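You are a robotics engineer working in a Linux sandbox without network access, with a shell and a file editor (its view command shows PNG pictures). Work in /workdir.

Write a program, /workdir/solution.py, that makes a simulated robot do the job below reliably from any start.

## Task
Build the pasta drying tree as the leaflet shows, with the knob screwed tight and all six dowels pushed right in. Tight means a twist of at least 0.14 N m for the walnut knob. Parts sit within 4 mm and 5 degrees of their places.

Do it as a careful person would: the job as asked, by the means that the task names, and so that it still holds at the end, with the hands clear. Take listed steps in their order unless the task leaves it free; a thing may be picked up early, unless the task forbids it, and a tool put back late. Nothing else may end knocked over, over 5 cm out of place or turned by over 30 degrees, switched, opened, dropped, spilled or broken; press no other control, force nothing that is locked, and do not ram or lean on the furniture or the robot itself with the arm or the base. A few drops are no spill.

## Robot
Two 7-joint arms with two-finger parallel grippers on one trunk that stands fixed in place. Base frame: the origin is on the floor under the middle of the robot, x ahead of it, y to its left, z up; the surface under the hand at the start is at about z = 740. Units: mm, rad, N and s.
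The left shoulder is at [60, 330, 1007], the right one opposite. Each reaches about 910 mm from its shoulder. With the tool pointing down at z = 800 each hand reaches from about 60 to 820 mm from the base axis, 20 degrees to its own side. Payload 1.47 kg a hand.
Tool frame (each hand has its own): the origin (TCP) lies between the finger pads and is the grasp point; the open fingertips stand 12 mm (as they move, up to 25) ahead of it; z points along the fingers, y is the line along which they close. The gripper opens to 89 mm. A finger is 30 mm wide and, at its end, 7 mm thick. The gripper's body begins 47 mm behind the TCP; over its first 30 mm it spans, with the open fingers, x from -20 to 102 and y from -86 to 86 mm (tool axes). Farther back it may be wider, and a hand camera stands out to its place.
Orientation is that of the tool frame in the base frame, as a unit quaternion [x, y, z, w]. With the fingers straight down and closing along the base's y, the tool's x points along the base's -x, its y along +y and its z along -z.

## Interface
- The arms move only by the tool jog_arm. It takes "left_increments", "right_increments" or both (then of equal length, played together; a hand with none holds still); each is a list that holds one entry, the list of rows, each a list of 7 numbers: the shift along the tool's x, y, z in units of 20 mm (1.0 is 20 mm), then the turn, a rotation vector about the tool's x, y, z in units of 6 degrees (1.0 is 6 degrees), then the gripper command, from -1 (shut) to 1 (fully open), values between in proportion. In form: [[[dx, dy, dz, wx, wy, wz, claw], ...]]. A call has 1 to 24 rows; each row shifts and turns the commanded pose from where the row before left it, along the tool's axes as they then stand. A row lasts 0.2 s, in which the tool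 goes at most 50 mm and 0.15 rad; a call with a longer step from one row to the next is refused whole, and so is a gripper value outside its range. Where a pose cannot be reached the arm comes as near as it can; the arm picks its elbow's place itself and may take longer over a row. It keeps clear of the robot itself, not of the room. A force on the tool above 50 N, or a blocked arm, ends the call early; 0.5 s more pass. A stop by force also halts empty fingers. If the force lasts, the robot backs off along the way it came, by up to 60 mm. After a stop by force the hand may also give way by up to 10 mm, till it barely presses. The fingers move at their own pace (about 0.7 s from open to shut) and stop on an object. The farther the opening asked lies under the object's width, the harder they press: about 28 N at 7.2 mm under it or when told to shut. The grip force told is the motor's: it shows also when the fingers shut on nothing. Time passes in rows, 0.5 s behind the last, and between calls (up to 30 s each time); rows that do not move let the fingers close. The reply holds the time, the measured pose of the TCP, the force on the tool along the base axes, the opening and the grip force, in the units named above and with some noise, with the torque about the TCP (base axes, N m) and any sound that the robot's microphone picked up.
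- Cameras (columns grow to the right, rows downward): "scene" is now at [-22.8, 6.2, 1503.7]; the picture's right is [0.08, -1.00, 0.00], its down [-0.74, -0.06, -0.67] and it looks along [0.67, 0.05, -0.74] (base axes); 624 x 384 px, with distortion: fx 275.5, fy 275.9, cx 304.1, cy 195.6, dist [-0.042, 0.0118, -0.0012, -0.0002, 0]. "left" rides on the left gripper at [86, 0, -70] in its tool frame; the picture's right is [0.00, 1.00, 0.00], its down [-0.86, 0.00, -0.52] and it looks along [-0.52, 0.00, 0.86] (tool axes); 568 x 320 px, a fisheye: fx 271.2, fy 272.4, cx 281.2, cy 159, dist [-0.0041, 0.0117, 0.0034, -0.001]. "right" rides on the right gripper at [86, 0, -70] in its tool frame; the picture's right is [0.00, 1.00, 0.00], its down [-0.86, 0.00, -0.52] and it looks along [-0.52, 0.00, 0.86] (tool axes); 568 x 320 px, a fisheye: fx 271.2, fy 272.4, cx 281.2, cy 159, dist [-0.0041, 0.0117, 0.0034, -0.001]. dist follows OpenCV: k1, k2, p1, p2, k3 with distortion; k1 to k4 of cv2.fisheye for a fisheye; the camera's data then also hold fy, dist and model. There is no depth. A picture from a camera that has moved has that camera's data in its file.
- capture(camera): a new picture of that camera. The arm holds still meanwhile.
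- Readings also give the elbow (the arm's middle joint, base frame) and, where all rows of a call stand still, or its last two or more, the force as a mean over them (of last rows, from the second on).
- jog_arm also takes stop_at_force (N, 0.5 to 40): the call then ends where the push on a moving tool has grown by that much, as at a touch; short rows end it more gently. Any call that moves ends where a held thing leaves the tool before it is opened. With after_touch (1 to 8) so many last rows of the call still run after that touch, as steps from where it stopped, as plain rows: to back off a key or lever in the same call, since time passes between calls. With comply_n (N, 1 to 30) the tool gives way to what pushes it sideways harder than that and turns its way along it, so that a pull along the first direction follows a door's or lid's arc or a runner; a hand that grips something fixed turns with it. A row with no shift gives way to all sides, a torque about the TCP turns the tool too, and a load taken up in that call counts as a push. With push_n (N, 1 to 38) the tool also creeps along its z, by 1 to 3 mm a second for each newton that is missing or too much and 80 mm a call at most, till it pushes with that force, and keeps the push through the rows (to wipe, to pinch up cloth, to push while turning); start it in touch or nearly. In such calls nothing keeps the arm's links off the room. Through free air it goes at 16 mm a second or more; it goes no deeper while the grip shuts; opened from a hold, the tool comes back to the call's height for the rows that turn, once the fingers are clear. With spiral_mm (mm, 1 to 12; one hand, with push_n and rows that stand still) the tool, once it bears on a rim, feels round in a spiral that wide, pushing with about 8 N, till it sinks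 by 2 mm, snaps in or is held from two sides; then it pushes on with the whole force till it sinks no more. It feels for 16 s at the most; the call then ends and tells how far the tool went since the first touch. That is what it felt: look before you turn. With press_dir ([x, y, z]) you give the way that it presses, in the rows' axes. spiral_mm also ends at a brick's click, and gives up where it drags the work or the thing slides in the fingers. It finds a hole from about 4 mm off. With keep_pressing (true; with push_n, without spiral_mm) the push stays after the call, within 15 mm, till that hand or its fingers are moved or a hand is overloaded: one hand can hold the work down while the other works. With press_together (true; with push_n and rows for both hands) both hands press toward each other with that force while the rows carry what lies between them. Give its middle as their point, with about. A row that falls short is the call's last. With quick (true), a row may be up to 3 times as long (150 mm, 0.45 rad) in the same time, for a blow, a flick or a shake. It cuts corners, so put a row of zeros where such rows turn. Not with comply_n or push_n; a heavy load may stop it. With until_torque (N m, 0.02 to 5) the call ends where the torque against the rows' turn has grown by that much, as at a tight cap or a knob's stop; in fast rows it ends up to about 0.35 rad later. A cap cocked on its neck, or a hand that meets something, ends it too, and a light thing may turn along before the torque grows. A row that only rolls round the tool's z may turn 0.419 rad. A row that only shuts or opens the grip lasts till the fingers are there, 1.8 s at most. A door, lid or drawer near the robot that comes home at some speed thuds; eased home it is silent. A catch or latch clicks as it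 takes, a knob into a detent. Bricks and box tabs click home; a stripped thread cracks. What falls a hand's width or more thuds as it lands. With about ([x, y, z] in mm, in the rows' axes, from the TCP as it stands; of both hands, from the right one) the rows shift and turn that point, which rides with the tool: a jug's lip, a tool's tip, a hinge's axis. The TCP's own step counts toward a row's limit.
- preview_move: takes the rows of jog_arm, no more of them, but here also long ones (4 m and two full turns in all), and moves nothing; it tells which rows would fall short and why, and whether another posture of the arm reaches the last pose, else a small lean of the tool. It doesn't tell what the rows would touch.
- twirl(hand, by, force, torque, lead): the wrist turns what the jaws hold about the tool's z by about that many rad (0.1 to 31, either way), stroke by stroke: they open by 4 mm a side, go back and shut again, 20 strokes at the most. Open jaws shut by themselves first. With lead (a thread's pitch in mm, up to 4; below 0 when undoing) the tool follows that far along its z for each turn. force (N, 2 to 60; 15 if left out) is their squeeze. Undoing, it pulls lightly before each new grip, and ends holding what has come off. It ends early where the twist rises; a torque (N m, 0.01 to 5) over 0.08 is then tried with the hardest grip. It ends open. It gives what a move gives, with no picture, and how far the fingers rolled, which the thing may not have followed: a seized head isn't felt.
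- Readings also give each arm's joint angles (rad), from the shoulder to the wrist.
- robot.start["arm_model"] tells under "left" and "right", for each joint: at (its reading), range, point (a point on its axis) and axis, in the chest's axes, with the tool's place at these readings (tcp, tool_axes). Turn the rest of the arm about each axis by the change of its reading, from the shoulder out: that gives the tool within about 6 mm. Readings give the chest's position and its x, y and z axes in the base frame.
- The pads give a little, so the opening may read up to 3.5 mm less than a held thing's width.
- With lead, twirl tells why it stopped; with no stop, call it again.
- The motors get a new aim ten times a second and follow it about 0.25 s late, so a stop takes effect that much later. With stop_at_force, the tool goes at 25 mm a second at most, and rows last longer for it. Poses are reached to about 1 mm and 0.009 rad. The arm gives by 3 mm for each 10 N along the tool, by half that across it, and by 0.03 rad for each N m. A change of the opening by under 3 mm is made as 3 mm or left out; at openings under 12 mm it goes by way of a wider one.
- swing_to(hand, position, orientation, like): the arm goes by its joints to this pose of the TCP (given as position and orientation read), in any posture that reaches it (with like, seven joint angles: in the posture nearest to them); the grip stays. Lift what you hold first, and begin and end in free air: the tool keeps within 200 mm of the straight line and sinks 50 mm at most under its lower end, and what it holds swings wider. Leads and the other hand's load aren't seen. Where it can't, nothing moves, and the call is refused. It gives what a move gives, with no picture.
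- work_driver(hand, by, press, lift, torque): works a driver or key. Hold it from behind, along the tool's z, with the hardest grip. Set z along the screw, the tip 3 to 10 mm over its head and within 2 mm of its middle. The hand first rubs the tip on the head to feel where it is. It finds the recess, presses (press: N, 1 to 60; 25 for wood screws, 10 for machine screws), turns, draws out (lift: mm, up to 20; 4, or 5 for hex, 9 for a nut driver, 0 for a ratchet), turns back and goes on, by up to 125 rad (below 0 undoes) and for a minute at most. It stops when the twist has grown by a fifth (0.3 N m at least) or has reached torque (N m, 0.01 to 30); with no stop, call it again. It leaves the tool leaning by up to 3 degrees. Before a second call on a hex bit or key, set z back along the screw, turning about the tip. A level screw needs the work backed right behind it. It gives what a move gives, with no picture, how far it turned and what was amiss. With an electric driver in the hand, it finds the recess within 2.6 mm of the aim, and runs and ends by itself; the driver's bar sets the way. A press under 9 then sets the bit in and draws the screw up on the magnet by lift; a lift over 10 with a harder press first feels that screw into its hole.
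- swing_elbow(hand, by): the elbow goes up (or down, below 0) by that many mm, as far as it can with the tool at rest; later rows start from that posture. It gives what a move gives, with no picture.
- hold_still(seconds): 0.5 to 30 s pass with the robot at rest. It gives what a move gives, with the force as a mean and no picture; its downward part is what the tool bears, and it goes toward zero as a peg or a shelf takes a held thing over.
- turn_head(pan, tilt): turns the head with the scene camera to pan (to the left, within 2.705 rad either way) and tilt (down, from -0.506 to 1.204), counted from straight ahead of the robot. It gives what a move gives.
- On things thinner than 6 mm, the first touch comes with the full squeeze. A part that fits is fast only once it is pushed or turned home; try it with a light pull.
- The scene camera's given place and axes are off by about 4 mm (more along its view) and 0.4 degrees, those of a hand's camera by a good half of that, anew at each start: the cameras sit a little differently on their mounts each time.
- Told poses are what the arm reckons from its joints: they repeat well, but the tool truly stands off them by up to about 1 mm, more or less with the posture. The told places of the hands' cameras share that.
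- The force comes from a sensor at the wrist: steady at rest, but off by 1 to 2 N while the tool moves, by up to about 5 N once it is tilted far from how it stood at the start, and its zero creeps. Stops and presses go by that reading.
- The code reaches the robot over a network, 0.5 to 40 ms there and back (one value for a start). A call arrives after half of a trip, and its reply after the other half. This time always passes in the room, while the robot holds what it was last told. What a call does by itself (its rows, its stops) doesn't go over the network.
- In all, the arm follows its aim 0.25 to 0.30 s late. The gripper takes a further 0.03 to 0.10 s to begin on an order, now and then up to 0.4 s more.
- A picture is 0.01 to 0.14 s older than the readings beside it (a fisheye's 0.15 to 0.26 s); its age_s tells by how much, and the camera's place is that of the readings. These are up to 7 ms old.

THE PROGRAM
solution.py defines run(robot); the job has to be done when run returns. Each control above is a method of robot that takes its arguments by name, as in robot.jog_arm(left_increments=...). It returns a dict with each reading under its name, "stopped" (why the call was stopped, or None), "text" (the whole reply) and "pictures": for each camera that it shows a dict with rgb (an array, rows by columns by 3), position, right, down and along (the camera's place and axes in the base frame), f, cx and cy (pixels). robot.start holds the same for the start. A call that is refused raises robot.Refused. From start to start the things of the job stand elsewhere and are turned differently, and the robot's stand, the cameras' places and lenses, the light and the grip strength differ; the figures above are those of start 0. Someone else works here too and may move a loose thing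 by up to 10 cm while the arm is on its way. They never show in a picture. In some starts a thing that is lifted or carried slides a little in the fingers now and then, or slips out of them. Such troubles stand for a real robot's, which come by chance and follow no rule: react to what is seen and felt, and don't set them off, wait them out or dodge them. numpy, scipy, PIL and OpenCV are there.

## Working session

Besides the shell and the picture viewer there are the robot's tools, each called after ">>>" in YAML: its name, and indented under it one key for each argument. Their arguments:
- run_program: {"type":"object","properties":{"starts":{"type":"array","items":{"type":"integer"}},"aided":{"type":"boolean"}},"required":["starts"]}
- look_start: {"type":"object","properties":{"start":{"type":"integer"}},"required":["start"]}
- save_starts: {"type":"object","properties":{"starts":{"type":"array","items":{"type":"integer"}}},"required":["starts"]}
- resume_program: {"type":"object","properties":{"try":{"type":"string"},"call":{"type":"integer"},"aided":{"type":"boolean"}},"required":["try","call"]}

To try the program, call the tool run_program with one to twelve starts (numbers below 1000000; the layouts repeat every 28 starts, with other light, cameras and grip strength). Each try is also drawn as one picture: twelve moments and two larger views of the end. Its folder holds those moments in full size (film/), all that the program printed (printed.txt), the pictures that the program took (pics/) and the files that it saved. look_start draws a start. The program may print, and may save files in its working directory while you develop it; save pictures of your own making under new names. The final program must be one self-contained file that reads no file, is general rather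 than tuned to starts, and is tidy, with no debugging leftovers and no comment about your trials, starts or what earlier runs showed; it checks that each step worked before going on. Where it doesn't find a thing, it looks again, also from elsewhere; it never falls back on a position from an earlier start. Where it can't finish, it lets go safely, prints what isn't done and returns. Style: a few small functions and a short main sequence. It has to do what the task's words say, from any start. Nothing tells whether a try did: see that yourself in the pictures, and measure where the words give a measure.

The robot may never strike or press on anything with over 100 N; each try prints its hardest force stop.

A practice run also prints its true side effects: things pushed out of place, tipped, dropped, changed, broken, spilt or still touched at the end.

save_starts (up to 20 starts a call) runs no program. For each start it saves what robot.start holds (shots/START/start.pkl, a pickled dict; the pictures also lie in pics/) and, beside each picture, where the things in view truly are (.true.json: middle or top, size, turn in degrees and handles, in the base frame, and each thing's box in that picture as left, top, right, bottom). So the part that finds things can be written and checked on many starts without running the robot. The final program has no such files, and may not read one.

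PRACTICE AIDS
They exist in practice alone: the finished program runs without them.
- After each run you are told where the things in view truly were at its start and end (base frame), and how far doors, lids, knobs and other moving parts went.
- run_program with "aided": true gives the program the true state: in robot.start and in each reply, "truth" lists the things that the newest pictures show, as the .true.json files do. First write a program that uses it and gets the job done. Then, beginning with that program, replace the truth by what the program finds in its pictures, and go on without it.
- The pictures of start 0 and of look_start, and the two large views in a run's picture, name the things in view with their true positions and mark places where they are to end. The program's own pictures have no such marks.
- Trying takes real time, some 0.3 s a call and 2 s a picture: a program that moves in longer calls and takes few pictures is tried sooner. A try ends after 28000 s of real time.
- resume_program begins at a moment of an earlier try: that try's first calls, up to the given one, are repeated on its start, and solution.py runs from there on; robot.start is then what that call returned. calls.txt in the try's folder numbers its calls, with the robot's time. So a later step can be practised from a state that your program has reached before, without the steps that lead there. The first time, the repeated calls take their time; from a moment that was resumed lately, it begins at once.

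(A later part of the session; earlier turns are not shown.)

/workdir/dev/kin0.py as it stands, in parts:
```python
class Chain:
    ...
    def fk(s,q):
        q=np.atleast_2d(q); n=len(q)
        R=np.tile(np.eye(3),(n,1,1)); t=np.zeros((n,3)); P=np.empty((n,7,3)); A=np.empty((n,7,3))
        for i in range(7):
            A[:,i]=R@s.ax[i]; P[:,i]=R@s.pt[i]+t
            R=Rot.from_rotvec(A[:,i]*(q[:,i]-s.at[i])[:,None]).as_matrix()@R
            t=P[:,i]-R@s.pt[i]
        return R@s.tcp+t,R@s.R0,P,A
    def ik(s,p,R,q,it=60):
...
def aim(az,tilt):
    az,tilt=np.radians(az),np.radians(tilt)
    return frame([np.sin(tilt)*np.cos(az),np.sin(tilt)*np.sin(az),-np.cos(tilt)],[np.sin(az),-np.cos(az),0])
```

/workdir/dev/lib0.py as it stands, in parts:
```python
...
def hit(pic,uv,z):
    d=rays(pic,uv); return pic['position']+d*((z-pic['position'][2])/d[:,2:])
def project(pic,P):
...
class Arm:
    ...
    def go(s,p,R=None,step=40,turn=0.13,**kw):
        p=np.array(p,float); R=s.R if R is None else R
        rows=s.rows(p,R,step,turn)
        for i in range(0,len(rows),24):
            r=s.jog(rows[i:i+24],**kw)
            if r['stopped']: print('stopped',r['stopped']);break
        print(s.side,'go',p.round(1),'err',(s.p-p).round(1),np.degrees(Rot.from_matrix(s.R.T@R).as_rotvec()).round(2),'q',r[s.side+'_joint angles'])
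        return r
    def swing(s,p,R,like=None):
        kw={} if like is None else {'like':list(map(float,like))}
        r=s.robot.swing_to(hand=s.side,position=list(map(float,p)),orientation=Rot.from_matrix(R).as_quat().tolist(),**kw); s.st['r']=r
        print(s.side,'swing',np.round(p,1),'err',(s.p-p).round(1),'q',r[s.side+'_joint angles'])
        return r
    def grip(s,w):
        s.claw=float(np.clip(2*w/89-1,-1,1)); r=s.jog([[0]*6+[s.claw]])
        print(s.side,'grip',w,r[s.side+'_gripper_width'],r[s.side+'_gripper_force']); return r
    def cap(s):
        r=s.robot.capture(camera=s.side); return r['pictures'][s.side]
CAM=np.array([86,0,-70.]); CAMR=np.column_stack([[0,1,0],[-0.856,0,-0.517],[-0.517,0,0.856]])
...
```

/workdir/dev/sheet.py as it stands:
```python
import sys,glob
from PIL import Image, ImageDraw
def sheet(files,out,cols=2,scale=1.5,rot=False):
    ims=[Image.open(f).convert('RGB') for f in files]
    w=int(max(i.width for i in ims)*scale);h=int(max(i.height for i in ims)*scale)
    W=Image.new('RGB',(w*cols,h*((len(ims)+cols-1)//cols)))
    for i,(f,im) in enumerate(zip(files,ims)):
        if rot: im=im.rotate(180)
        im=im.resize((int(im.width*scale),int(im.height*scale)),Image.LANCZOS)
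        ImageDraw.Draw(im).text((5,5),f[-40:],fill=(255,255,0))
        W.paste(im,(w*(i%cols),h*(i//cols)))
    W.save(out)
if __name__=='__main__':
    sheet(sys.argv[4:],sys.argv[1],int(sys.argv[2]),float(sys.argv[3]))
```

View /workdir/dev/a.png

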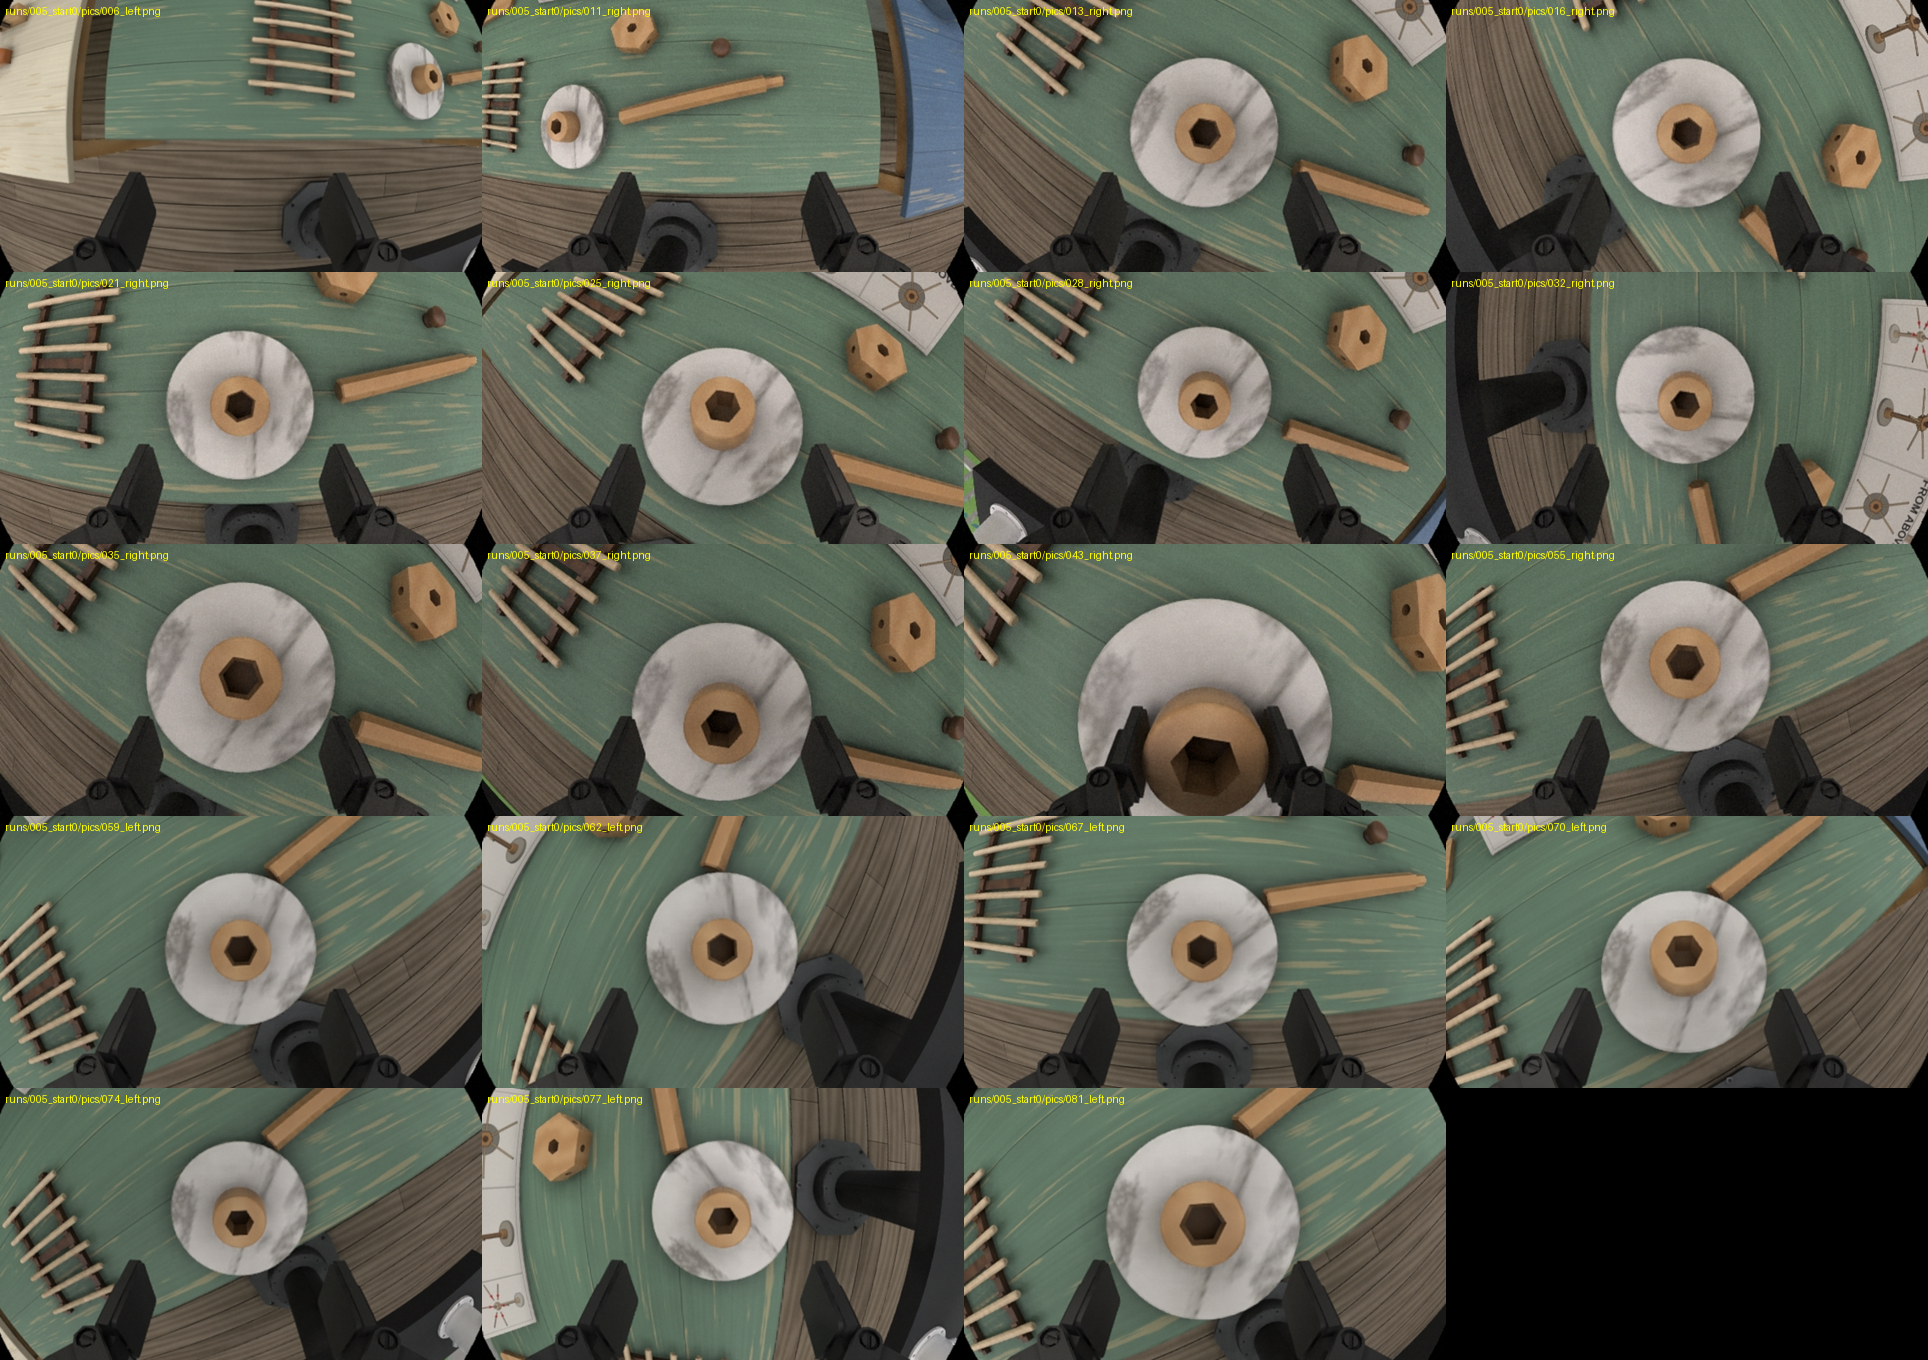

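```bash
cd /workdir; cat > dev/vis0.py <<'E'
from scipy.optimize import least_squares
def channel(pic,name):
    if name not in pic:
        r,g,b=cv2.GaussianBlur(pic['rgb'].astype(np.float32),(0,0),0.6).transpose(2,0,1)
        pic[name]={'light':(r+g+b)/3,'red':r,'warm':(r-g)*2,'yellow':r-b}[name]
    return pic[name]
def sample(img,uv):
    uv=uv.astype(np.float32)
    return cv2.remap(img,uv[...,0],uv[...,1],cv2.INTER_CUBIC,borderMode=cv2.BORDER_REPLICATE)
def seek(pic,ch,P,T,W,reach):
    uv=project(pic,P); t=project(pic,P+T*.1)-uv; t/=np.linalg.norm(t,axis=1)[:,None]+1e-12
    n=t[:,::-1]*[1,-1]; n*=np.sign(((project(pic,P+W*.1)-uv)*n).sum(1))[:,None]
    s=np.arange(-reach-1,reach+1.01,.25)
    prof=sum(sample(channel(pic,ch),uv[:,None]+s[:,None]*n[:,None]+k*t[:,None]) for k in (-1,0,1))/3
    g=prof[:,6:]-prof[:,:-6]; s=s[3:-3]
    i=np.clip(g.argmax(1),2,len(s)-3); k=np.arange(len(i))
    a,b,c=g[k,i-2],g[k,i],g[k,i+2]
    off=s[i]+.25*np.clip((a-c)/np.minimum(a-2*b+c,-1e-6),-1,1)
    h,w=pic['rgb'].shape[:2]
    ok=(uv>2).all(1)&(uv[:,0]<w-3)&(uv[:,1]<h-3)&(b>6)&(np.abs(off)<reach-.3)
    return uv+off[:,None]*n,n,ok
def ring(c,r,n=48,u=(1,0,0),v=(0,1,0)):
    a=np.arange(n)*2*np.pi/n; d=np.outer(np.cos(a),u)+np.outer(np.sin(a),v)
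    return c+r*d,np.outer(-np.sin(a),u)+np.outer(np.cos(a),v),d
def hexagon(c,af,yaw,n=6):
    a=np.repeat(yaw+np.arange(6)*np.pi/3,n); d=np.stack([np.cos(a),np.sin(a),0*a],1); t=np.stack([-np.sin(a),np.cos(a),0*a],1)
    return c+d*af/2+t*np.tile(np.linspace(-.2,.2,n),6)[:,None]*af,t,d
def neg(e): return e[0],e[1],-e[2]
def fit(model,x0,sig,reaches=(10,6,3,2),show=None):
    x0=np.array(x0,float); x=x0.copy(); sig=np.array(sig,float)
    for reach in reaches:
        found=[seek(pic,ch,*e,reach) for pic,ch,e in model(x)]
        def res(x):
            r=[((project(pic,e[0])-uv)*n).sum(1)[ok] for (pic,ch,e),(uv,n,ok) in zip(model(x),found)]
            return np.concatenate(r)
        def full(x):
            r=res(x); sc=reach/5
            return np.concatenate([np.sign(r)*sc*np.sqrt(np.log1p((r/sc)**2))/.5,(x-x0)/sig])
        x=least_squares(full,x,x_scale=np.minimum(sig,1),max_nfev=15).x
    r=res(x)
    if show:
        ims={}
        for (pic,ch,e),(uv,n,ok) in zip(model(x),found):
            key=id(pic['rgb'])
            if key not in ims: ims[key]=cv2.resize(pic['rgb'][...,::-1].copy(),None,fx=3,fy=3,interpolation=cv2.INTER_CUBIC)
            for p,o,u in zip(project(pic,e[0]),ok,uv):
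                cv2.circle(ims[key],tuple(int(v) for v in (p*3+1)*8),12,(255,0,0) if o else (0,0,255),-1,cv2.LINE_AA,3)
        for i,im in enumerate(ims.values()): cv2.imwrite(f'{show}{i}.png',im)
    return x,np.median(np.abs(r)),(np.abs(r)<1).sum()/sum(len(f[2]) for f in found)
def remount(pic,m,base=None):
    R=np.column_stack([pic['right'],pic['down'],pic['along']]); p=pic['position']
    if base is not None: p,R=base[0]+base[1]@CAM,base[1]@CAMR
    for c in ('light','red','warm','yellow'): channel(pic,c)
    Q=R@Rot.from_rotvec(np.radians(m[3:])).as_matrix()
    return dict(pic,position=p+R@m[:3],right=Q[:,0],down=Q[:,1],along=Q[:,2])
E
cat > dev/c2.py <<'E'
exec(open('dev/lib0.py').read()); exec(open('dev/vis0.py').read())
np.set_printoptions(precision=2,suppress=True,linewidth=200)
log=pickle.load(open('runs/005_start0/log.pkl','rb'))
for side,idx,c,yaw in [('right',range(2,10),(598,57),-100),('left',range(12,19),(558,10),-146)]:
  for hyp in 'AB':
    def pics(x): return [remount(log[i][1],x[:6],None if hyp=='A' else (np.array(log[i][2][side+'_position']),Rot.from_quat(log[i][2][side+'_orientation']).as_matrix())) for i in idx]
    def feats(p,x):
        return [(p,'red',hexagon(np.array([x[6],x[7],804+x[9]]),x[10],np.radians(x[8]))),(p,'light',neg(ring(np.array([x[6],x[7],x[11]]),x[12])))]
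    def model(x): return sum([feats(p,x) for p in pics(x)],[])
    x0=[0]*6+[*c,yaw,0,27,763,85]
    x,med,fr=fit(model,x0,[3,3,3,.3,.3,.3,3,3,30,.5,2,3,1],(12,8,4,2,2),show='dev/f_'+side)
    print(side,hyp,x,med,fr)
    for p in pics(x):
        def m2(y):
            z=x.copy(); z[6:9]=y[:3]; z[9]+=y[3]; z[11]+=y[3]; return feats(p,z)
        y,med,fr=fit(m2,[*x[6:9],0],[5,5,5,5],(3,2)); print('    ',y-[*x[6:9],0],round(med,2),round(fr,2))
E
python3 dev/c2.py; python3 dev/sheet.py dev/a.png 2 0.55 dev/f_right{0,3,6,7}.png
```

```text
right A [ -2.26   1.43   0.97  -0.11   0.04  -0.31 596.35  57.22 -99.64   0.33  25.83 761.65  83.68] 0.2400545813190568 0.8348214285714286
     [ 0.3  -0.13 -0.15 -0.67] 0.16 1.0
     [-0.    0.1   0.16 -0.02] 0.13 1.0
     [-0.11  1.81  0.23  0.19] 0.12 0.99
     [ 0.75 -1.27  0.01 -1.68] 0.28 1.0
     [-0.27  0.16  0.01  0.53] 0.16 1.0
     [-0.03  0.1   0.33  0.38] 0.08 1.0
     [ 0.09 -0.12 -0.08 -0.6 ] 0.13 1.0
     [-0.07  0.07  0.02  0.3 ] 0.1 0.93
right B [  -1.55    1.38   -0.46   -0.19   -0.06    0.22  596.92   56.98 -100.12    0.02   26.03  762.38   83.71] 0.24106636499044445 0.9166666666666666
     [ 0.61 -0.49 -0.22 -0.4 ] 0.13 1.0
     [0.11 0.01 0.07 0.08] 0.11 1.0
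     [-0.36  1.26  0.12  0.13] 0.11 1.0
     [ 0.1  -0.27  0.13 -0.13] 0.13 1.0
     [-0.53  0.2  -0.15  0.17] 0.18 0.99
     [-0.17  0.16  0.14  0.46] 0.1 1.0
     [ 0.05 -0.02 -0.06 -0.44] 0.09 1.0
     [-0.05  0.1  -0.08  0.34] 0.08 0.9
left A [   1.74   -0.01    1.27   -0.57   -0.17   -0.13  555.98   10.32 -146.11    0.22   26.43  762.47   84.94] 0.283679302642307 0.7295918367346939
     [-0.82 -1.49 -0.28 -1.24] 0.16 1.0
     [ 0.03 -1.48 -0.96  0.31] 0.14 1.0
     [-0.02 -0.2  -0.31  0.08] 0.11 1.0
     [ 0.84  1.16 -0.3  -0.13] 0.19 0.98
     [ 0.22  0.19  0.05 -0.17] 0.12 1.0
     [-0.04  0.14 -0.19 -0.43] 0.11 1.0
     [-0.16  0.16 -0.01 -0.18] 0.23 1.0
left B [   1.24    0.38   -0.47   -0.56   -0.01    0.    557.08    9.85 -146.43    1.16   26.66  763.89   85.24] 0.3619448789546512 0.7653061224489796
     [-0.38 -1.02  0.19 -1.15] 0.19 1.0
     [-0.05 -1.7  -0.63  0.49] 0.17 1.0
     [ 0.1  -0.07 -0.16 -0.05] 0.11 1.0
     [ 0.84  1.45 -0.06  0.33] 0.23 0.99
     [0.22 0.52 0.45 0.06] 0.15 0.99
     [ 0.05  0.1  -0.18 -0.39] 0.1 1.0
     [-0.23  0.08  0.06 -0.06] 0.21 1.0
```

View /workdir/dev/a.png

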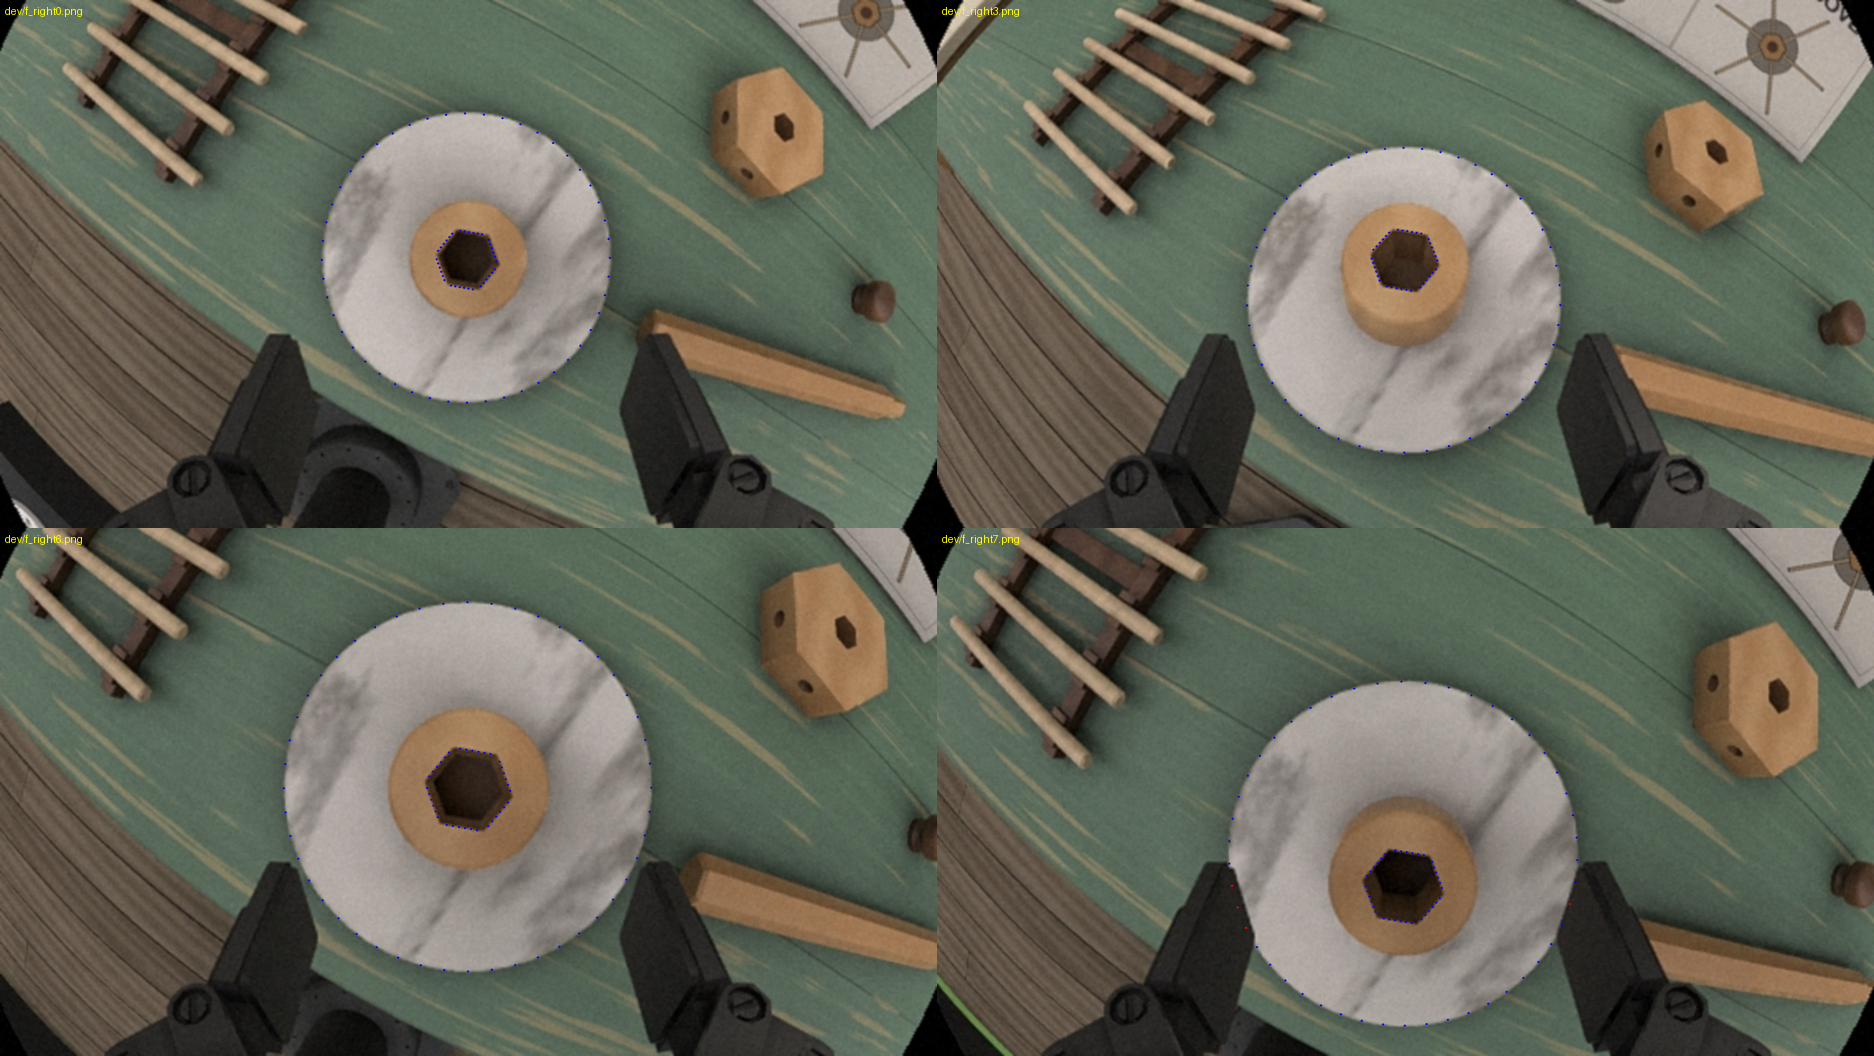

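```bash
cd /workdir; cat > dev/e4.py <<'E'
def run(robot):
    st={'r':robot.start}
    R=Arm(robot,'right',st); L=Arm(robot,'left',st)
    for A in (R,L): A.ch=Chain(robot.start,A.side)
    log=[]
    c=[t for t in robot.start['truth'] if t['name']=='marble foot'][0]
    top=np.array([*c['centre'][:2],804.])
    def sw(A,p,Q):
        q,e=A.ch.ik(np.array(p,float),Q,[0,0,0,1.5,0,.6,0]); q=q[0]
        if e[0]>1: print('no ik'); return False
        q0=np.array(st['r'][A.side+'_joint angles'])
        n=int(np.ceil(np.abs(q-q0).max()/2.0))
        for i in range(1,n+1):
            qi=q0+(q-q0)*i/n; t,Qi,_,_=A.ch.fk(qi)
            try: r=A.swing(t[0] if i<n else np.array(p,float),Qi[0] if i<n else Q,qi)
            except robot.Refused as ex: print('refused',ex); return False
        return True
    def shot(A,tag,B=None):
        p0=A.p
        st['r']=r=robot.hold_still(seconds=.7)
        pic=A.cap()
        print('  moved',(A.p-p0).round(1),'cam in tool',(A.R.T@(pic['position']-A.p)).round(2))
        log.append((A.side,pic,{k:v for k,v in r.items() if k!='pictures'},tag,c))
    sw(L,[400,450,1050],aim(0,30))
    sw(R,[450,-350,1050],aim(0,30))
    for A,s in ((R,1),(L,-1)):
        for az,tilt,d in [(30,30,200),(30,30,100),(65,30,100),(0,30,100),(30,55,80),(30,70,120),(30,10,130),(90,15,120),(140,0,130),(-40,15,120),(30,30,40)]:
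            Q=aim(s*az,tilt); cam=top-Q@CAMR[:,2]*(d+110)
            if sw(A,cam-Q@CAM,Q): shot(A,'foot')
        for w in (60,30,0):
            A.grip(w); shot(A,'grip')
        A.grip(89); shot(A,'grip')
        A.go(A.p+[0,0,100])
        sw(A,[450,-350*s,1050],aim(0,30))
    sw(R,[520,-80,1000],aim(0,0))
    sw(L,[520,130,1060],aim(-90,100)); shot(L,'hand')
    sw(R,[520,-80,1000],aim(90,0)); shot(L,'hand')
    R.grip(10); shot(L,'hand')
    sw(R,[520,-80,1000],aim(0,0)); shot(L,'hand')
    robot.capture(camera='scene')
    pickle.dump(log,open('log.pkl','wb'))
E
cat dev/lib0.py dev/kin0.py dev/e4.py > solution.py
```

```text
(no output)
```

>>> run_program:
  starts: [0,4,12,25]
  aided: true

```text
start 0: the program ran to its end; ended at 141 s after 119 calls; force stops 0; side effects: none; picture: runs/006_start0/film.png
truly, at the start (base frame, mm): marble foot middle [598.0, 57.0, 772.0], turned -100.0 degrees; beech post middle [647.0, -217.0, 753.0], turned 102.0 degrees; six-sided hub middle [780.0, -83.0, 758.0], turned 51.0 degrees; birch dowel middle [562.0, 335.0, 757.0], turned -5.0 degrees; birch dowel middle [602.0, 332.0, 757.0], turned -5.0 degrees; birch dowel middle [642.0, 328.0, 757.0], turned -5.0 degrees; birch dowel middle [683.0, 325.0, 757.0], turned 175.0 degrees; birch dowel middle [721.0, 321.0, 757.0], turned -5.0 degrees; birch dowel middle [761.0, 318.0, 757.0], turned -5.0 degrees; walnut knob middle [734.0, -250.0, 758.0], turned -46.0 degrees; dowel rest middle [662.0, 326.0, 748.0], turned -95.0 degrees
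truly, at the end (base frame, mm): marble foot middle [598.0, 57.0, 772.0], turned -100.0 degrees; beech post middle [647.0, -217.0, 753.0], turned 102.0 degrees; six-sided hub middle [780.0, -83.0, 758.0], turned 51.0 degrees; birch dowel middle [562.0, 335.0, 757.0], turned -5.0 degrees; birch dowel middle [602.0, 332.0, 757.0], turned -5.0 degrees; birch dowel middle [642.0, 328.0, 757.0], turned -5.0 degrees; birch dowel middle [683.0, 325.0, 757.0], turned 175.0 degrees; birch dowel middle [721.0, 321.0, 757.0], turned -5.0 degrees; birch dowel middle [761.0, 318.0, 757.0], turned -5.0 degrees; walnut knob middle [734.0, -250.0, 758.0], turned -46.0 degrees; dowel rest middle [662.0, 326.0, 748.0], turned -95.0 degrees
l [ 84.42   0.49 -70.9 ]
left swing [504.5 111.  878.3] err [-0.2 -0.2  0.2] q [0.312, 0.497, 0.086, 2.717, -0.115, -1.283, -0.054]
  moved [-0.1  0.3  0.1] cam in tool [ 84.52   0.46 -70.9 ]
left swing [621.5  55.7 849. ] err [ 0.  -0.3 -0.2] q [0.356, 0.443, 0.084, 2.185, -0.079, -0.178, -0.038]
left swing [610.1  50.  944. ] err [0.2 0.2 0.6] q [0.37, 0.387, 0.117, 1.649, -0.049, 0.934, -0.019]
  moved [ 0.   0.  -0.6] cam in tool [ 84.72   0.77 -69.84]
left swing [598.   58.1 935.1] err [-0.7  0.1 -0.4] q [0.255, 0.401, 0.159, 1.653, 0.215, 1.002, -1.281]
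  moved [0.1 0.2 0. ] cam in tool [ 85.55   1.04 -69.48]
left swing [568.8  32.5 939.4] err [ 0.4 -0.   0.2] q [0.4, 0.431, 0.161, 1.553, -0.072, 1.164, -1.869]
  moved [-0.8  0.1 -0.6] cam in tool [ 86.38   0.8  -69.7 ]
left swing [583.1  45.6 935.2] err [ 0.   0.3 -0.3] q [0.449, 0.417, 0.115, 1.597, -0.199, 1.098, -0.232]
left swing [597.2  56.3 935.1] err [ 0.  -0.5  0. ] q [0.555, 0.412, 0.0, 1.625, -0.291, 1.042, 1.396]
  moved [0.2 0.2 0. ] cam in tool [ 84.8   -0.91 -69.93]
left swing [566.4  75.3 850.4] err [0.4 0.2 0.5] q [0.305, 0.278, 0.155, 2.306, -0.002, 0.04, -0.077]
  moved [ 0.1 -0.1 -0.4] cam in tool [ 84.23   0.38 -70.4 ]
left grip 60 59.9 0.2
  moved [0. 0. 0.] cam in tool [ 84.16   0.43 -70.45]
left grip 30 30.0 0.1
  moved [0. 0. 0.] cam in tool [ 84.16   0.43 -70.45]
left grip 0 0.0 22.2
  moved [0. 0. 0.] cam in tool [ 84.23   0.38 -70.4 ]
left grip 89 88.8 0.2
  moved [0. 0. 0.] cam in tool [ 84.16   0.43 -70.45]
left go [566.9  75.4 950.5] err [-0.8 -0.7 -0.7] [ 0.04 -0.02 -0.14] q [0.258, 0.065, 0.208, 2.238, 0.063, 0.318, -0.113]
left swing [ 450.  350. 1050.] err [ 1.   0.  -0.2] q [-0.021, -0.691, -0.04, 2.599, 0.009, 0.712, -0.063]
right swing [ 520.  -80. 1000.] err [0.8 1.3 0. ] q [0.351, 0.166, 0.162, 1.745, -0.028, 1.232, 0.518]
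left swing [432.6 213.9 972.5] err [ 0.4 -0.2  0.5] q [-0.075, -0.216, -0.014, 2.375, 0.792, 1.241, -1.223]
left swing [ 520.  130. 1060.] err [0.1 0.3 0. ] q [-0.175, 0.262, 0.049, 2.15, 1.581, 1.775, -2.402]
  moved [ 0.2 -0.1 -0.2] cam in tool [ 84.9   1.2 -70.6]
right swing [ 520.  -80. 1000.] err [0.8 0.4 0.2] q [0.337, 0.164, 0.175, 1.749, -0.031, 1.23, -1.052]
  moved [0. 0. 0.] cam in tool [ 84.9   1.1 -70.6]
right grip 10 9.6 0.1
  moved [0. 0. 0.] cam in tool [ 84.9   1.1 -70.6]
right swing [ 520.  -80. 1000.] err [ 0.5  0.6 -0.1] q [0.424, 0.164, 0.08, 1.745, -0.014, 1.232, 0.511]
  moved [0. 0. 0.] cam in tool [ 84.9   1.1 -70.6]

start 4: the program ran to its end; ended at 133 s after 118 calls; force stops 0; side effects: none; picture: runs/006_start4/film.png
truly, at the start (base frame, mm): marble foot middle [590.0, -36.0, 772.0], turned 173.0 degrees; beech post middle [438.0, -254.0, 753.0], turned 87.0 degrees; six-sided hub middle [601.0, -215.0, 758.0], turned -16.0 degrees; birch dowel middle [520.0, 258.0, 757.0], turned -20.0 degrees; birch dowel middle [558.0, 244.0, 757.0], turned -20.0 degrees; birch dowel middle [595.0, 230.0, 757.0], turned -20.0 degrees; birch dowel middle [634.0, 215.0, 757.0], turned 160.0 degrees; birch dowel middle [670.0, 202.0, 757.0], turned -20.0 degrees; birch dowel middle [708.0, 188.0, 757.0], turned -20.0 degrees; walnut knob middle [726.0, -320.0, 758.0], turned 82.0 degrees; dowel rest middle [615.0, 223.0, 748.0], turned -110.0 degrees
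truly, at the end (base frame, mm): marble foot middle [590.0, -36.0, 772.0], turned 173.0 degrees; beech post middle [438.0, -254.0, 753.0], turned 87.0 degrees; six-sided hub middle [601.0, -215.0, 758.0], turned -16.0 degrees; birch dowel middle [520.0, 258.0, 757.0], turned -20.0 degrees; birch dowel middle [558.0, 244.0, 757.0], turned -20.0 degrees; birch dowel middle [595.0, 230.0, 757.0], turned -20.0 degrees; birch dowel middle [634.0, 215.0, 757.0], turned 160.0 degrees; birch dowel middle [670.0, 202.0, 757.0], turned -20.0 degrees; birch dowel middle [708.0, 188.0, 757.0], turned -20.0 degrees; walnut knob middle [726.0, -320.0, 758.0], turned 82.0 degrees; dowel rest middle [615.0, 223.0, 748.0], turned -110.0 degrees; pasta drying tree leaflet middle [923.0, -126.0, 873.0], turned -103.0 degrees
  0.43 -70.58]
left swing [496.5  18.  878.3] err [ 0.2  0.1 -0.2] q [0.607, 0.538, 0.112, 2.576, 0.206, -1.201, -0.066]
  moved [-0.2  0.  -0.1] cam in tool [ 84.63   0.33 -70.69]
left swing [588.2 -83.  855.3] err [-0.1 -0.3  0.1] q [0.59, 0.536, 0.098, 1.998, 0.15, -0.094, -0.044]
left swing [602.1 -43.  944. ] err [0.7 0.5 0.4] q [0.541, 0.534, 0.087, 1.428, -0.072, 1.005, 0.12]
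  moved [-0.1 -0.2 -0.5] cam in tool [ 84.42   0.54 -69.77]
left swing [590.  -34.9 935.1] err [ 0.3  0.2 -0.1] q [0.403, 0.522, 0.168, 1.482, 0.164, 1.012, -1.105]
  moved [-0.1 -0.3 -0.1] cam in tool [ 85.04   1.41 -69.61]
left swing [560.8 -60.5 939.4] err [-0.7 -0.5 -0.1] q [0.545, 0.611, 0.176, 1.281, -0.108, 1.262, -1.723]
  moved [0.5 0.3 0.2] cam in tool [ 86.51   0.91 -69.48]
left swing [574.9 -48.5 935.3] err [-0.7 -0.2 -0.2] q [0.625, 0.599, 0.08, 1.312, -0.19, 1.218, -0.115]
left swing [589.2 -36.7 935.1] err [-0.1  0.1 -0.1] q [0.675, 0.59, 0.023, 1.342, -0.297, 1.176, 1.503]
  moved [ 0.1 -0.1 -0.2] cam in tool [ 84.55  -1.01 -69.79]
left swing [558.4 -17.7 850.4] err [0.5 0.3 0.2] q [0.559, 0.379, 0.024, 2.135, -0.309, 0.11, 0.353]
  moved [-0.5 -0.2 -0.4] cam in tool [ 84.16   0.52 -70.34]
left grip 60 59.8 0.1
  moved [0. 0. 0.] cam in tool [ 84.15   0.6  -70.23]
left grip 30 29.9 0.1
  moved [0. 0. 0.] cam in tool [ 84.15   0.6  -70.23]
left grip 0 0.0 22.9
  moved [0. 0. 0.] cam in tool [ 84.16   0.52 -70.34]
left grip 89 88.7 0.0
  moved [0. 0. 0.] cam in tool [ 84.2    0.6  -70.32]
left go [558.4 -17.6 950.2] err [-0.5  0.4  0.1] [0. 0. 0.] q [0.483, 0.187, 0.131, 2.075, -0.183, 0.365, 0.236]
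left swing [ 450.  350. 1050.] err [-0.1  0.4  0.5] q [-0.038, -0.696, -0.023, 2.602, 0.021, 0.712, -0.073]
right swing [ 520.  -80. 1000.] err [-0.3 -0.8  0.4] q [0.347, 0.161, 0.161, 1.751, -0.023, 1.232, 0.515]
left swing [433.2 213.3 973.1] err [-0.2 -0.1  0.3] q [-0.082, -0.22, -0.009, 2.381, 0.803, 1.237, -1.234]
left swing [ 520.  130. 1060.] err [ 0.3 -0.4  0.2] q [-0.178, 0.265, 0.056, 2.147, 1.583, 1.777, -2.396]
  moved [-0.2  0.1 -0.3] cam in tool [ 84.93   0.97 -70.64]
right swing [ 520.  -80. 1000.] err [-0.3 -0.6  0.3] q [0.351, 0.162, 0.159, 1.751, -0.028, 1.232, -1.052]
  moved [0. 0. 0.] cam in tool [ 84.93   0.97 -70.64]
right grip 10 9.5 0.0
  moved [0. 0. 0.] cam in tool [ 84.93   0.97 -70.64]
right swing [ 520.  -80. 1000.] err [0.1 0.  0.2] q [0.436, 0.162, 0.066, 1.747, -0.007, 1.232, 0.499]
  moved [0. 0. 0.] cam in tool [ 84.93   0.97 -70.64]

start 12: the program ran to its end; ended at 137 s after 119 calls; force stops 0; side effects: none; picture: runs/006_start12/film.png
truly, at the start (base frame, mm): marble foot middle [581.0, -96.0, 772.0], turned -84.0 degrees; beech post middle [487.0, -430.0, 753.0], turned 77.0 degrees; six-sided hub middle [723.0, -420.0, 758.0], turned 137.0 degrees; birch dowel middle [444.0, 169.0, 757.0], turned -4.0 degrees; birch dowel middle [484.0, 166.0, 757.0], turned -4.0 degrees; birch dowel middle [524.0, 163.0, 757.0], turned -4.0 degrees; birch dowel middle [565.0, 160.0, 757.0], turned 176.0 degrees; birch dowel middle [604.0, 157.0, 757.0], turned -4.0 degrees; birch dowel middle [643.0, 154.0, 757.0], turned -4.0 degrees; walnut knob middle [649.0, -524.0, 758.0], turned -122.0 degrees; dowel rest middle [544.0, 162.0, 748.0], turned -94.0 degrees
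truly, at the end (base frame, mm): marble foot middle [581.0, -96.0, 772.0], turned -84.0 degrees; beech post middle [487.0, -430.0, 753.0], turned 77.0 degrees; six-sided hub middle [723.0, -420.0, 758.0], turned 137.0 degrees; birch dowel middle [444.0, 169.0, 757.0], turned -4.0 degrees; birch dowel middle [484.0, 166.0, 757.0], turned -4.0 degrees; birch dowel middle [524.0, 163.0, 757.0], turned -4.0 degrees; birch dowel middle [565.0, 160.0, 757.0], turned 176.0 degrees; birch dowel middle [604.0, 157.0, 757.0], turned -4.0 degrees; birch dowel middle [643.0, 154.0, 757.0], turned -4.0 degrees; walnut knob middle [649.0, -524.0, 758.0], turned -122.0 degrees; dowel rest middle [544.0, 162.0, 748.0], turned -94.0 degrees
ft swing [487.5 -42.  878.3] err [0.3 0.4 0.2] q [0.738, 0.585, 0.155, 2.447, 0.391, -1.141, -0.134]
  moved [-0.4 -0.5  0.1] cam in tool [ 85.61  -0.31 -69.22]
left swing [ 561.1 -169.   861.1] err [-0.1  0.   0.1] q [0.672, 0.621, 0.134, 1.841, 0.124, -0.03, 0.058]
left swing [ 593.1 -103.   944. ] err [0.2 0.1 0.6] q [0.632, 0.651, 0.086, 1.241, -0.091, 1.075, 0.209]
  moved [-0.1 -0.3 -0.3] cam in tool [ 86.4   -0.63 -69.45]
left swing [581.  -94.9 935.1] err [-0.4 -0.5  0.8] q [0.476, 0.621, 0.206, 1.332, 0.108, 1.044, -0.986]
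  moved [ 0.2  0.1 -0.1] cam in tool [ 85.48  -1.21 -69.52]
left swing [ 551.8 -120.5  939.4] err [-0.2 -0.5  0.7] q [0.663, 0.763, 0.143, 1.025, -0.099, 1.358, -1.656]
  moved [0.3 0.6 0. ] cam in tool [ 84.77  -0.47 -69.64]
left swing [ 565.9 -108.1  935.4] err [-0.6 -0.2  0. ] q [0.726, 0.75, 0.058, 1.059, -0.175, 1.325, -0.061]
left swing [580.2 -96.7 935.1] err [ 0.2 -0.6  0.5] q [0.763, 0.747, 0.019, 1.084, -0.284, 1.295, 1.553]
  moved [ 0.1  0.2 -0.3] cam in tool [ 86.41   0.65 -69.13]
left swing [549.4 -77.7 850.4] err [-0.7 -0.4  0.2] q [0.675, 0.454, 0.0, 2.002, -0.436, 0.182, 0.56]
  moved [0.9 0.7 0.4] cam in tool [ 85.98  -0.64 -68.86]
left grip 60 60.0 0.1
  moved [0. 0. 0.] cam in tool [ 86.07  -0.56 -68.92]
left grip 30 30.0 0.0
  moved [0. 0. 0.] cam in tool [ 86.03  -0.64 -68.95]
left grip 0 0.0 23.1
  moved [0. 0. 0.] cam in tool [ 86.07  -0.56 -68.92]
left grip 89 88.9 0.1
  moved [0.  0.1 0. ] cam in tool [ 86.07  -0.56 -68.92]
left go [549.6 -77.3 951. ] err [-0.3  0.2 -0.2] [0.03 0.11 0.01] q [0.586, 0.278, 0.124, 1.943, -0.297, 0.421, 0.414]
left swing [ 450.  350. 1050.] err [-0.3  0.9  1.2] q [-0.035, -0.695, -0.03, 2.599, 0.023, 0.716, -0.075]
right swing [ 520.  -80. 1000.] err [-0.1 -0.9  0.3] q [0.358, 0.159, 0.152, 1.754, -0.028, 1.229, 0.518]
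left swing [433.1 213.3 973.5] err [ 0.2 -0.6  0.5] q [-0.089, -0.22, 0.0, 2.377, 0.803, 1.241, -1.234]
left swing [ 520.  130. 1060.] err [-0.1 -0.2  0.2] q [-0.182, 0.26, 0.058, 2.15, 1.58, 1.773, -2.398]
  moved [-0.1  0.   0.1] cam in tool [ 84.92  -0.93 -70.72]
right swing [ 520.  -80. 1000.] err [-0.4  0.5  0.1] q [0.363, 0.161, 0.147, 1.752, -0.024, 1.229, -1.052]
  moved [0.  0.1 0. ] cam in tool [ 85.    -0.83 -70.6 ]
right grip 10 9.1 0.0
  moved [0. 0. 0.] cam in tool [ 85.    -0.83 -70.6 ]
right swing [ 520.  -80. 1000.] err [-0.5  0.5 -0.2] q [0.447, 0.161, 0.058, 1.751, -0.009, 1.23, 0.503]
  moved [0. 0. 0.] cam in tool [ 84.92  -0.83 -70.72]

start 25: the program ran to its end; ended at 139 s after 119 calls; force stops 0; side effects: none; picture: runs/006_start25/film.png
truly, at the start (base frame, mm): marble foot middle [597.0, -4.0, 772.0], turned 90.0 degrees; beech post middle [508.0, -266.0, 753.0], turned 89.0 degrees; six-sided hub middle [605.0, -356.0, 758.0], turned -143.0 degrees; birch dowel middle [500.0, 234.0, 757.0], turned 32.0 degrees; birch dowel middle [534.0, 255.0, 757.0], turned 32.0 degrees; birch dowel middle [568.0, 276.0, 757.0], turned 32.0 degrees; birch dowel middle [603.0, 298.0, 757.0], turned -148.0 degrees; birch dowel middle [636.0, 318.0, 757.0], turned 32.0 degrees; birch dowel middle [670.0, 339.0, 757.0], turned 32.0 degrees; walnut knob middle [776.0, -285.0, 758.0], turned -31.0 degrees
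truly, at the end (base frame, mm): marble foot middle [597.0, -4.0, 772.0], turned 90.0 degrees; beech post middle [508.0, -266.0, 753.0], turned 89.0 degrees; six-sided hub middle [605.0, -356.0, 758.0], turned -143.0 degrees; birch dowel middle [500.0, 234.0, 757.0], turned 32.0 degrees; birch dowel middle [534.0, 255.0, 757.0], turned 32.0 degrees; birch dowel middle [568.0, 276.0, 757.0], turned 32.0 degrees; birch dowel middle [603.0, 298.0, 757.0], turned -148.0 degrees; birch dowel middle [636.0, 318.0, 757.0], turned 32.0 degrees; birch dowel middle [670.0, 339.0, 757.0], turned 32.0 degrees; walnut knob middle [776.0, -285.0, 758.0], turned -31.0 degrees; dowel rest middle [586.0, 287.0, 748.0], turned -58.0 degrees; pasta drying tree leaflet middle [935.0, -22.0, 873.0], turned -91.0 degrees
25, 0.093, -1.229, -0.058]
  moved [0.2 0.1 0. ] cam in tool [ 84.17   0.37 -71.03]
left swing [605.3 -34.9 852.6] err [ 0.4 -0.3  0.7] q [0.506, 0.506, 0.094, 2.058, 0.066, -0.117, -0.038]
left swing [609.1 -11.  944. ] err [ 0.2  0.2 -0.1] q [0.501, 0.489, 0.072, 1.501, -0.049, 0.977, 0.063]
  moved [ 0.  -0.1 -0.3] cam in tool [ 8.440e+01  2.000e-02 -6.987e+01]
left swing [597.   -2.9 935.1] err [-0.6 -0.3 -0.1] q [0.36, 0.483, 0.157, 1.536, 0.183, 1.007, -1.166]
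  moved [ 0.2  0.3 -0.1] cam in tool [ 84.87   0.89 -69.76]
left swing [567.8 -28.5 939.4] err [-0.2 -0.3 -0.1] q [0.476, 0.557, 0.194, 1.367, -0.11, 1.232, -1.766]
  moved [0.1 0.1 0.1] cam in tool [ 85.74   0.88 -69.32]
left swing [582.1 -16.2 934.6] err [ 0.   0.6 -0.5] q [0.548, 0.548, 0.112, 1.398, -0.202, 1.183, -0.15]
left swing [596.2  -4.7 935.1] err [-0.1 -0.4 -0.7] q [0.642, 0.534, -0.002, 1.436, -0.281, 1.126, 1.456]
  moved [0.1 0.3 0.3] cam in tool [ 85.2   -1.06 -69.84]
left swing [565.4  14.3 850.4] err [-0.5  0.3 -0.3] q [0.501, 0.347, 0.037, 2.194, -0.215, 0.075, 0.216]
  moved [ 0.3 -0.3  0.1] cam in tool [ 8.436e+01  1.000e-02 -7.006e+01]
left grip 60 60.0 0.0
  moved [0.  0.  0.1] cam in tool [ 8.432e+01 -7.000e-02 -7.008e+01]
left grip 30 30.0 0.0
  moved [0. 0. 0.] cam in tool [ 8.436e+01  1.000e-02 -7.006e+01]
left grip 0 0.0 22.2
  moved [0. 0. 0.] cam in tool [ 8.432e+01 -7.000e-02 -7.008e+01]
left grip 89 88.8 0.0
  moved [0. 0. 0.] cam in tool [ 8.441e+01  1.000e-02 -7.014e+01]
left go [565.2  14.3 950.1] err [ 0.4 -0.2 -0.3] [ 0.19  0.19 -0.06] q [0.422, 0.154, 0.138, 2.124, -0.105, 0.344, 0.119]
left swing [ 450.  350. 1050.] err [-0.2  0.4 -0.5] q [-0.037, -0.695, -0.026, 2.602, 0.026, 0.714, -0.075]
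right swing [ 520.  -80. 1000.] err [-0.3 -1.6 -0.4] q [0.351, 0.162, 0.157, 1.751, -0.024, 1.234, 0.51]
left swing [433.2 213.2 973.6] err [ 0.3 -0.2 -0.2] q [-0.08, -0.216, -0.01, 2.377, 0.801, 1.243, -1.234]
left swing [ 520.  130. 1060.] err [-0.3 -0.5  0.4] q [-0.176, 0.262, 0.052, 2.15, 1.581, 1.775, -2.398]
  moved [-0.2  0.1 -0.2] cam in tool [ 84.89   0.97 -70.93]
right swing [ 520.  -80. 1000.] err [ 0.1 -0.2  0.1] q [0.356, 0.164, 0.155, 1.747, -0.03, 1.232, -1.054]
  moved [ 0.1  0.1 -0.1] cam in tool [ 85.01   0.97 -71.01]
right grip 10 9.6 0.1
  moved [0. 0. 0.] cam in tool [ 85.01   0.97 -71.01]
right swing [ 520.  -80. 1000.] err [-0.2 -0.1  0.1] q [0.438, 0.162, 0.063, 1.745, -0.007, 1.236, 0.503]
  moved [0. 0. 0.] cam in tool [ 85.01   0.97 -71.01]
```

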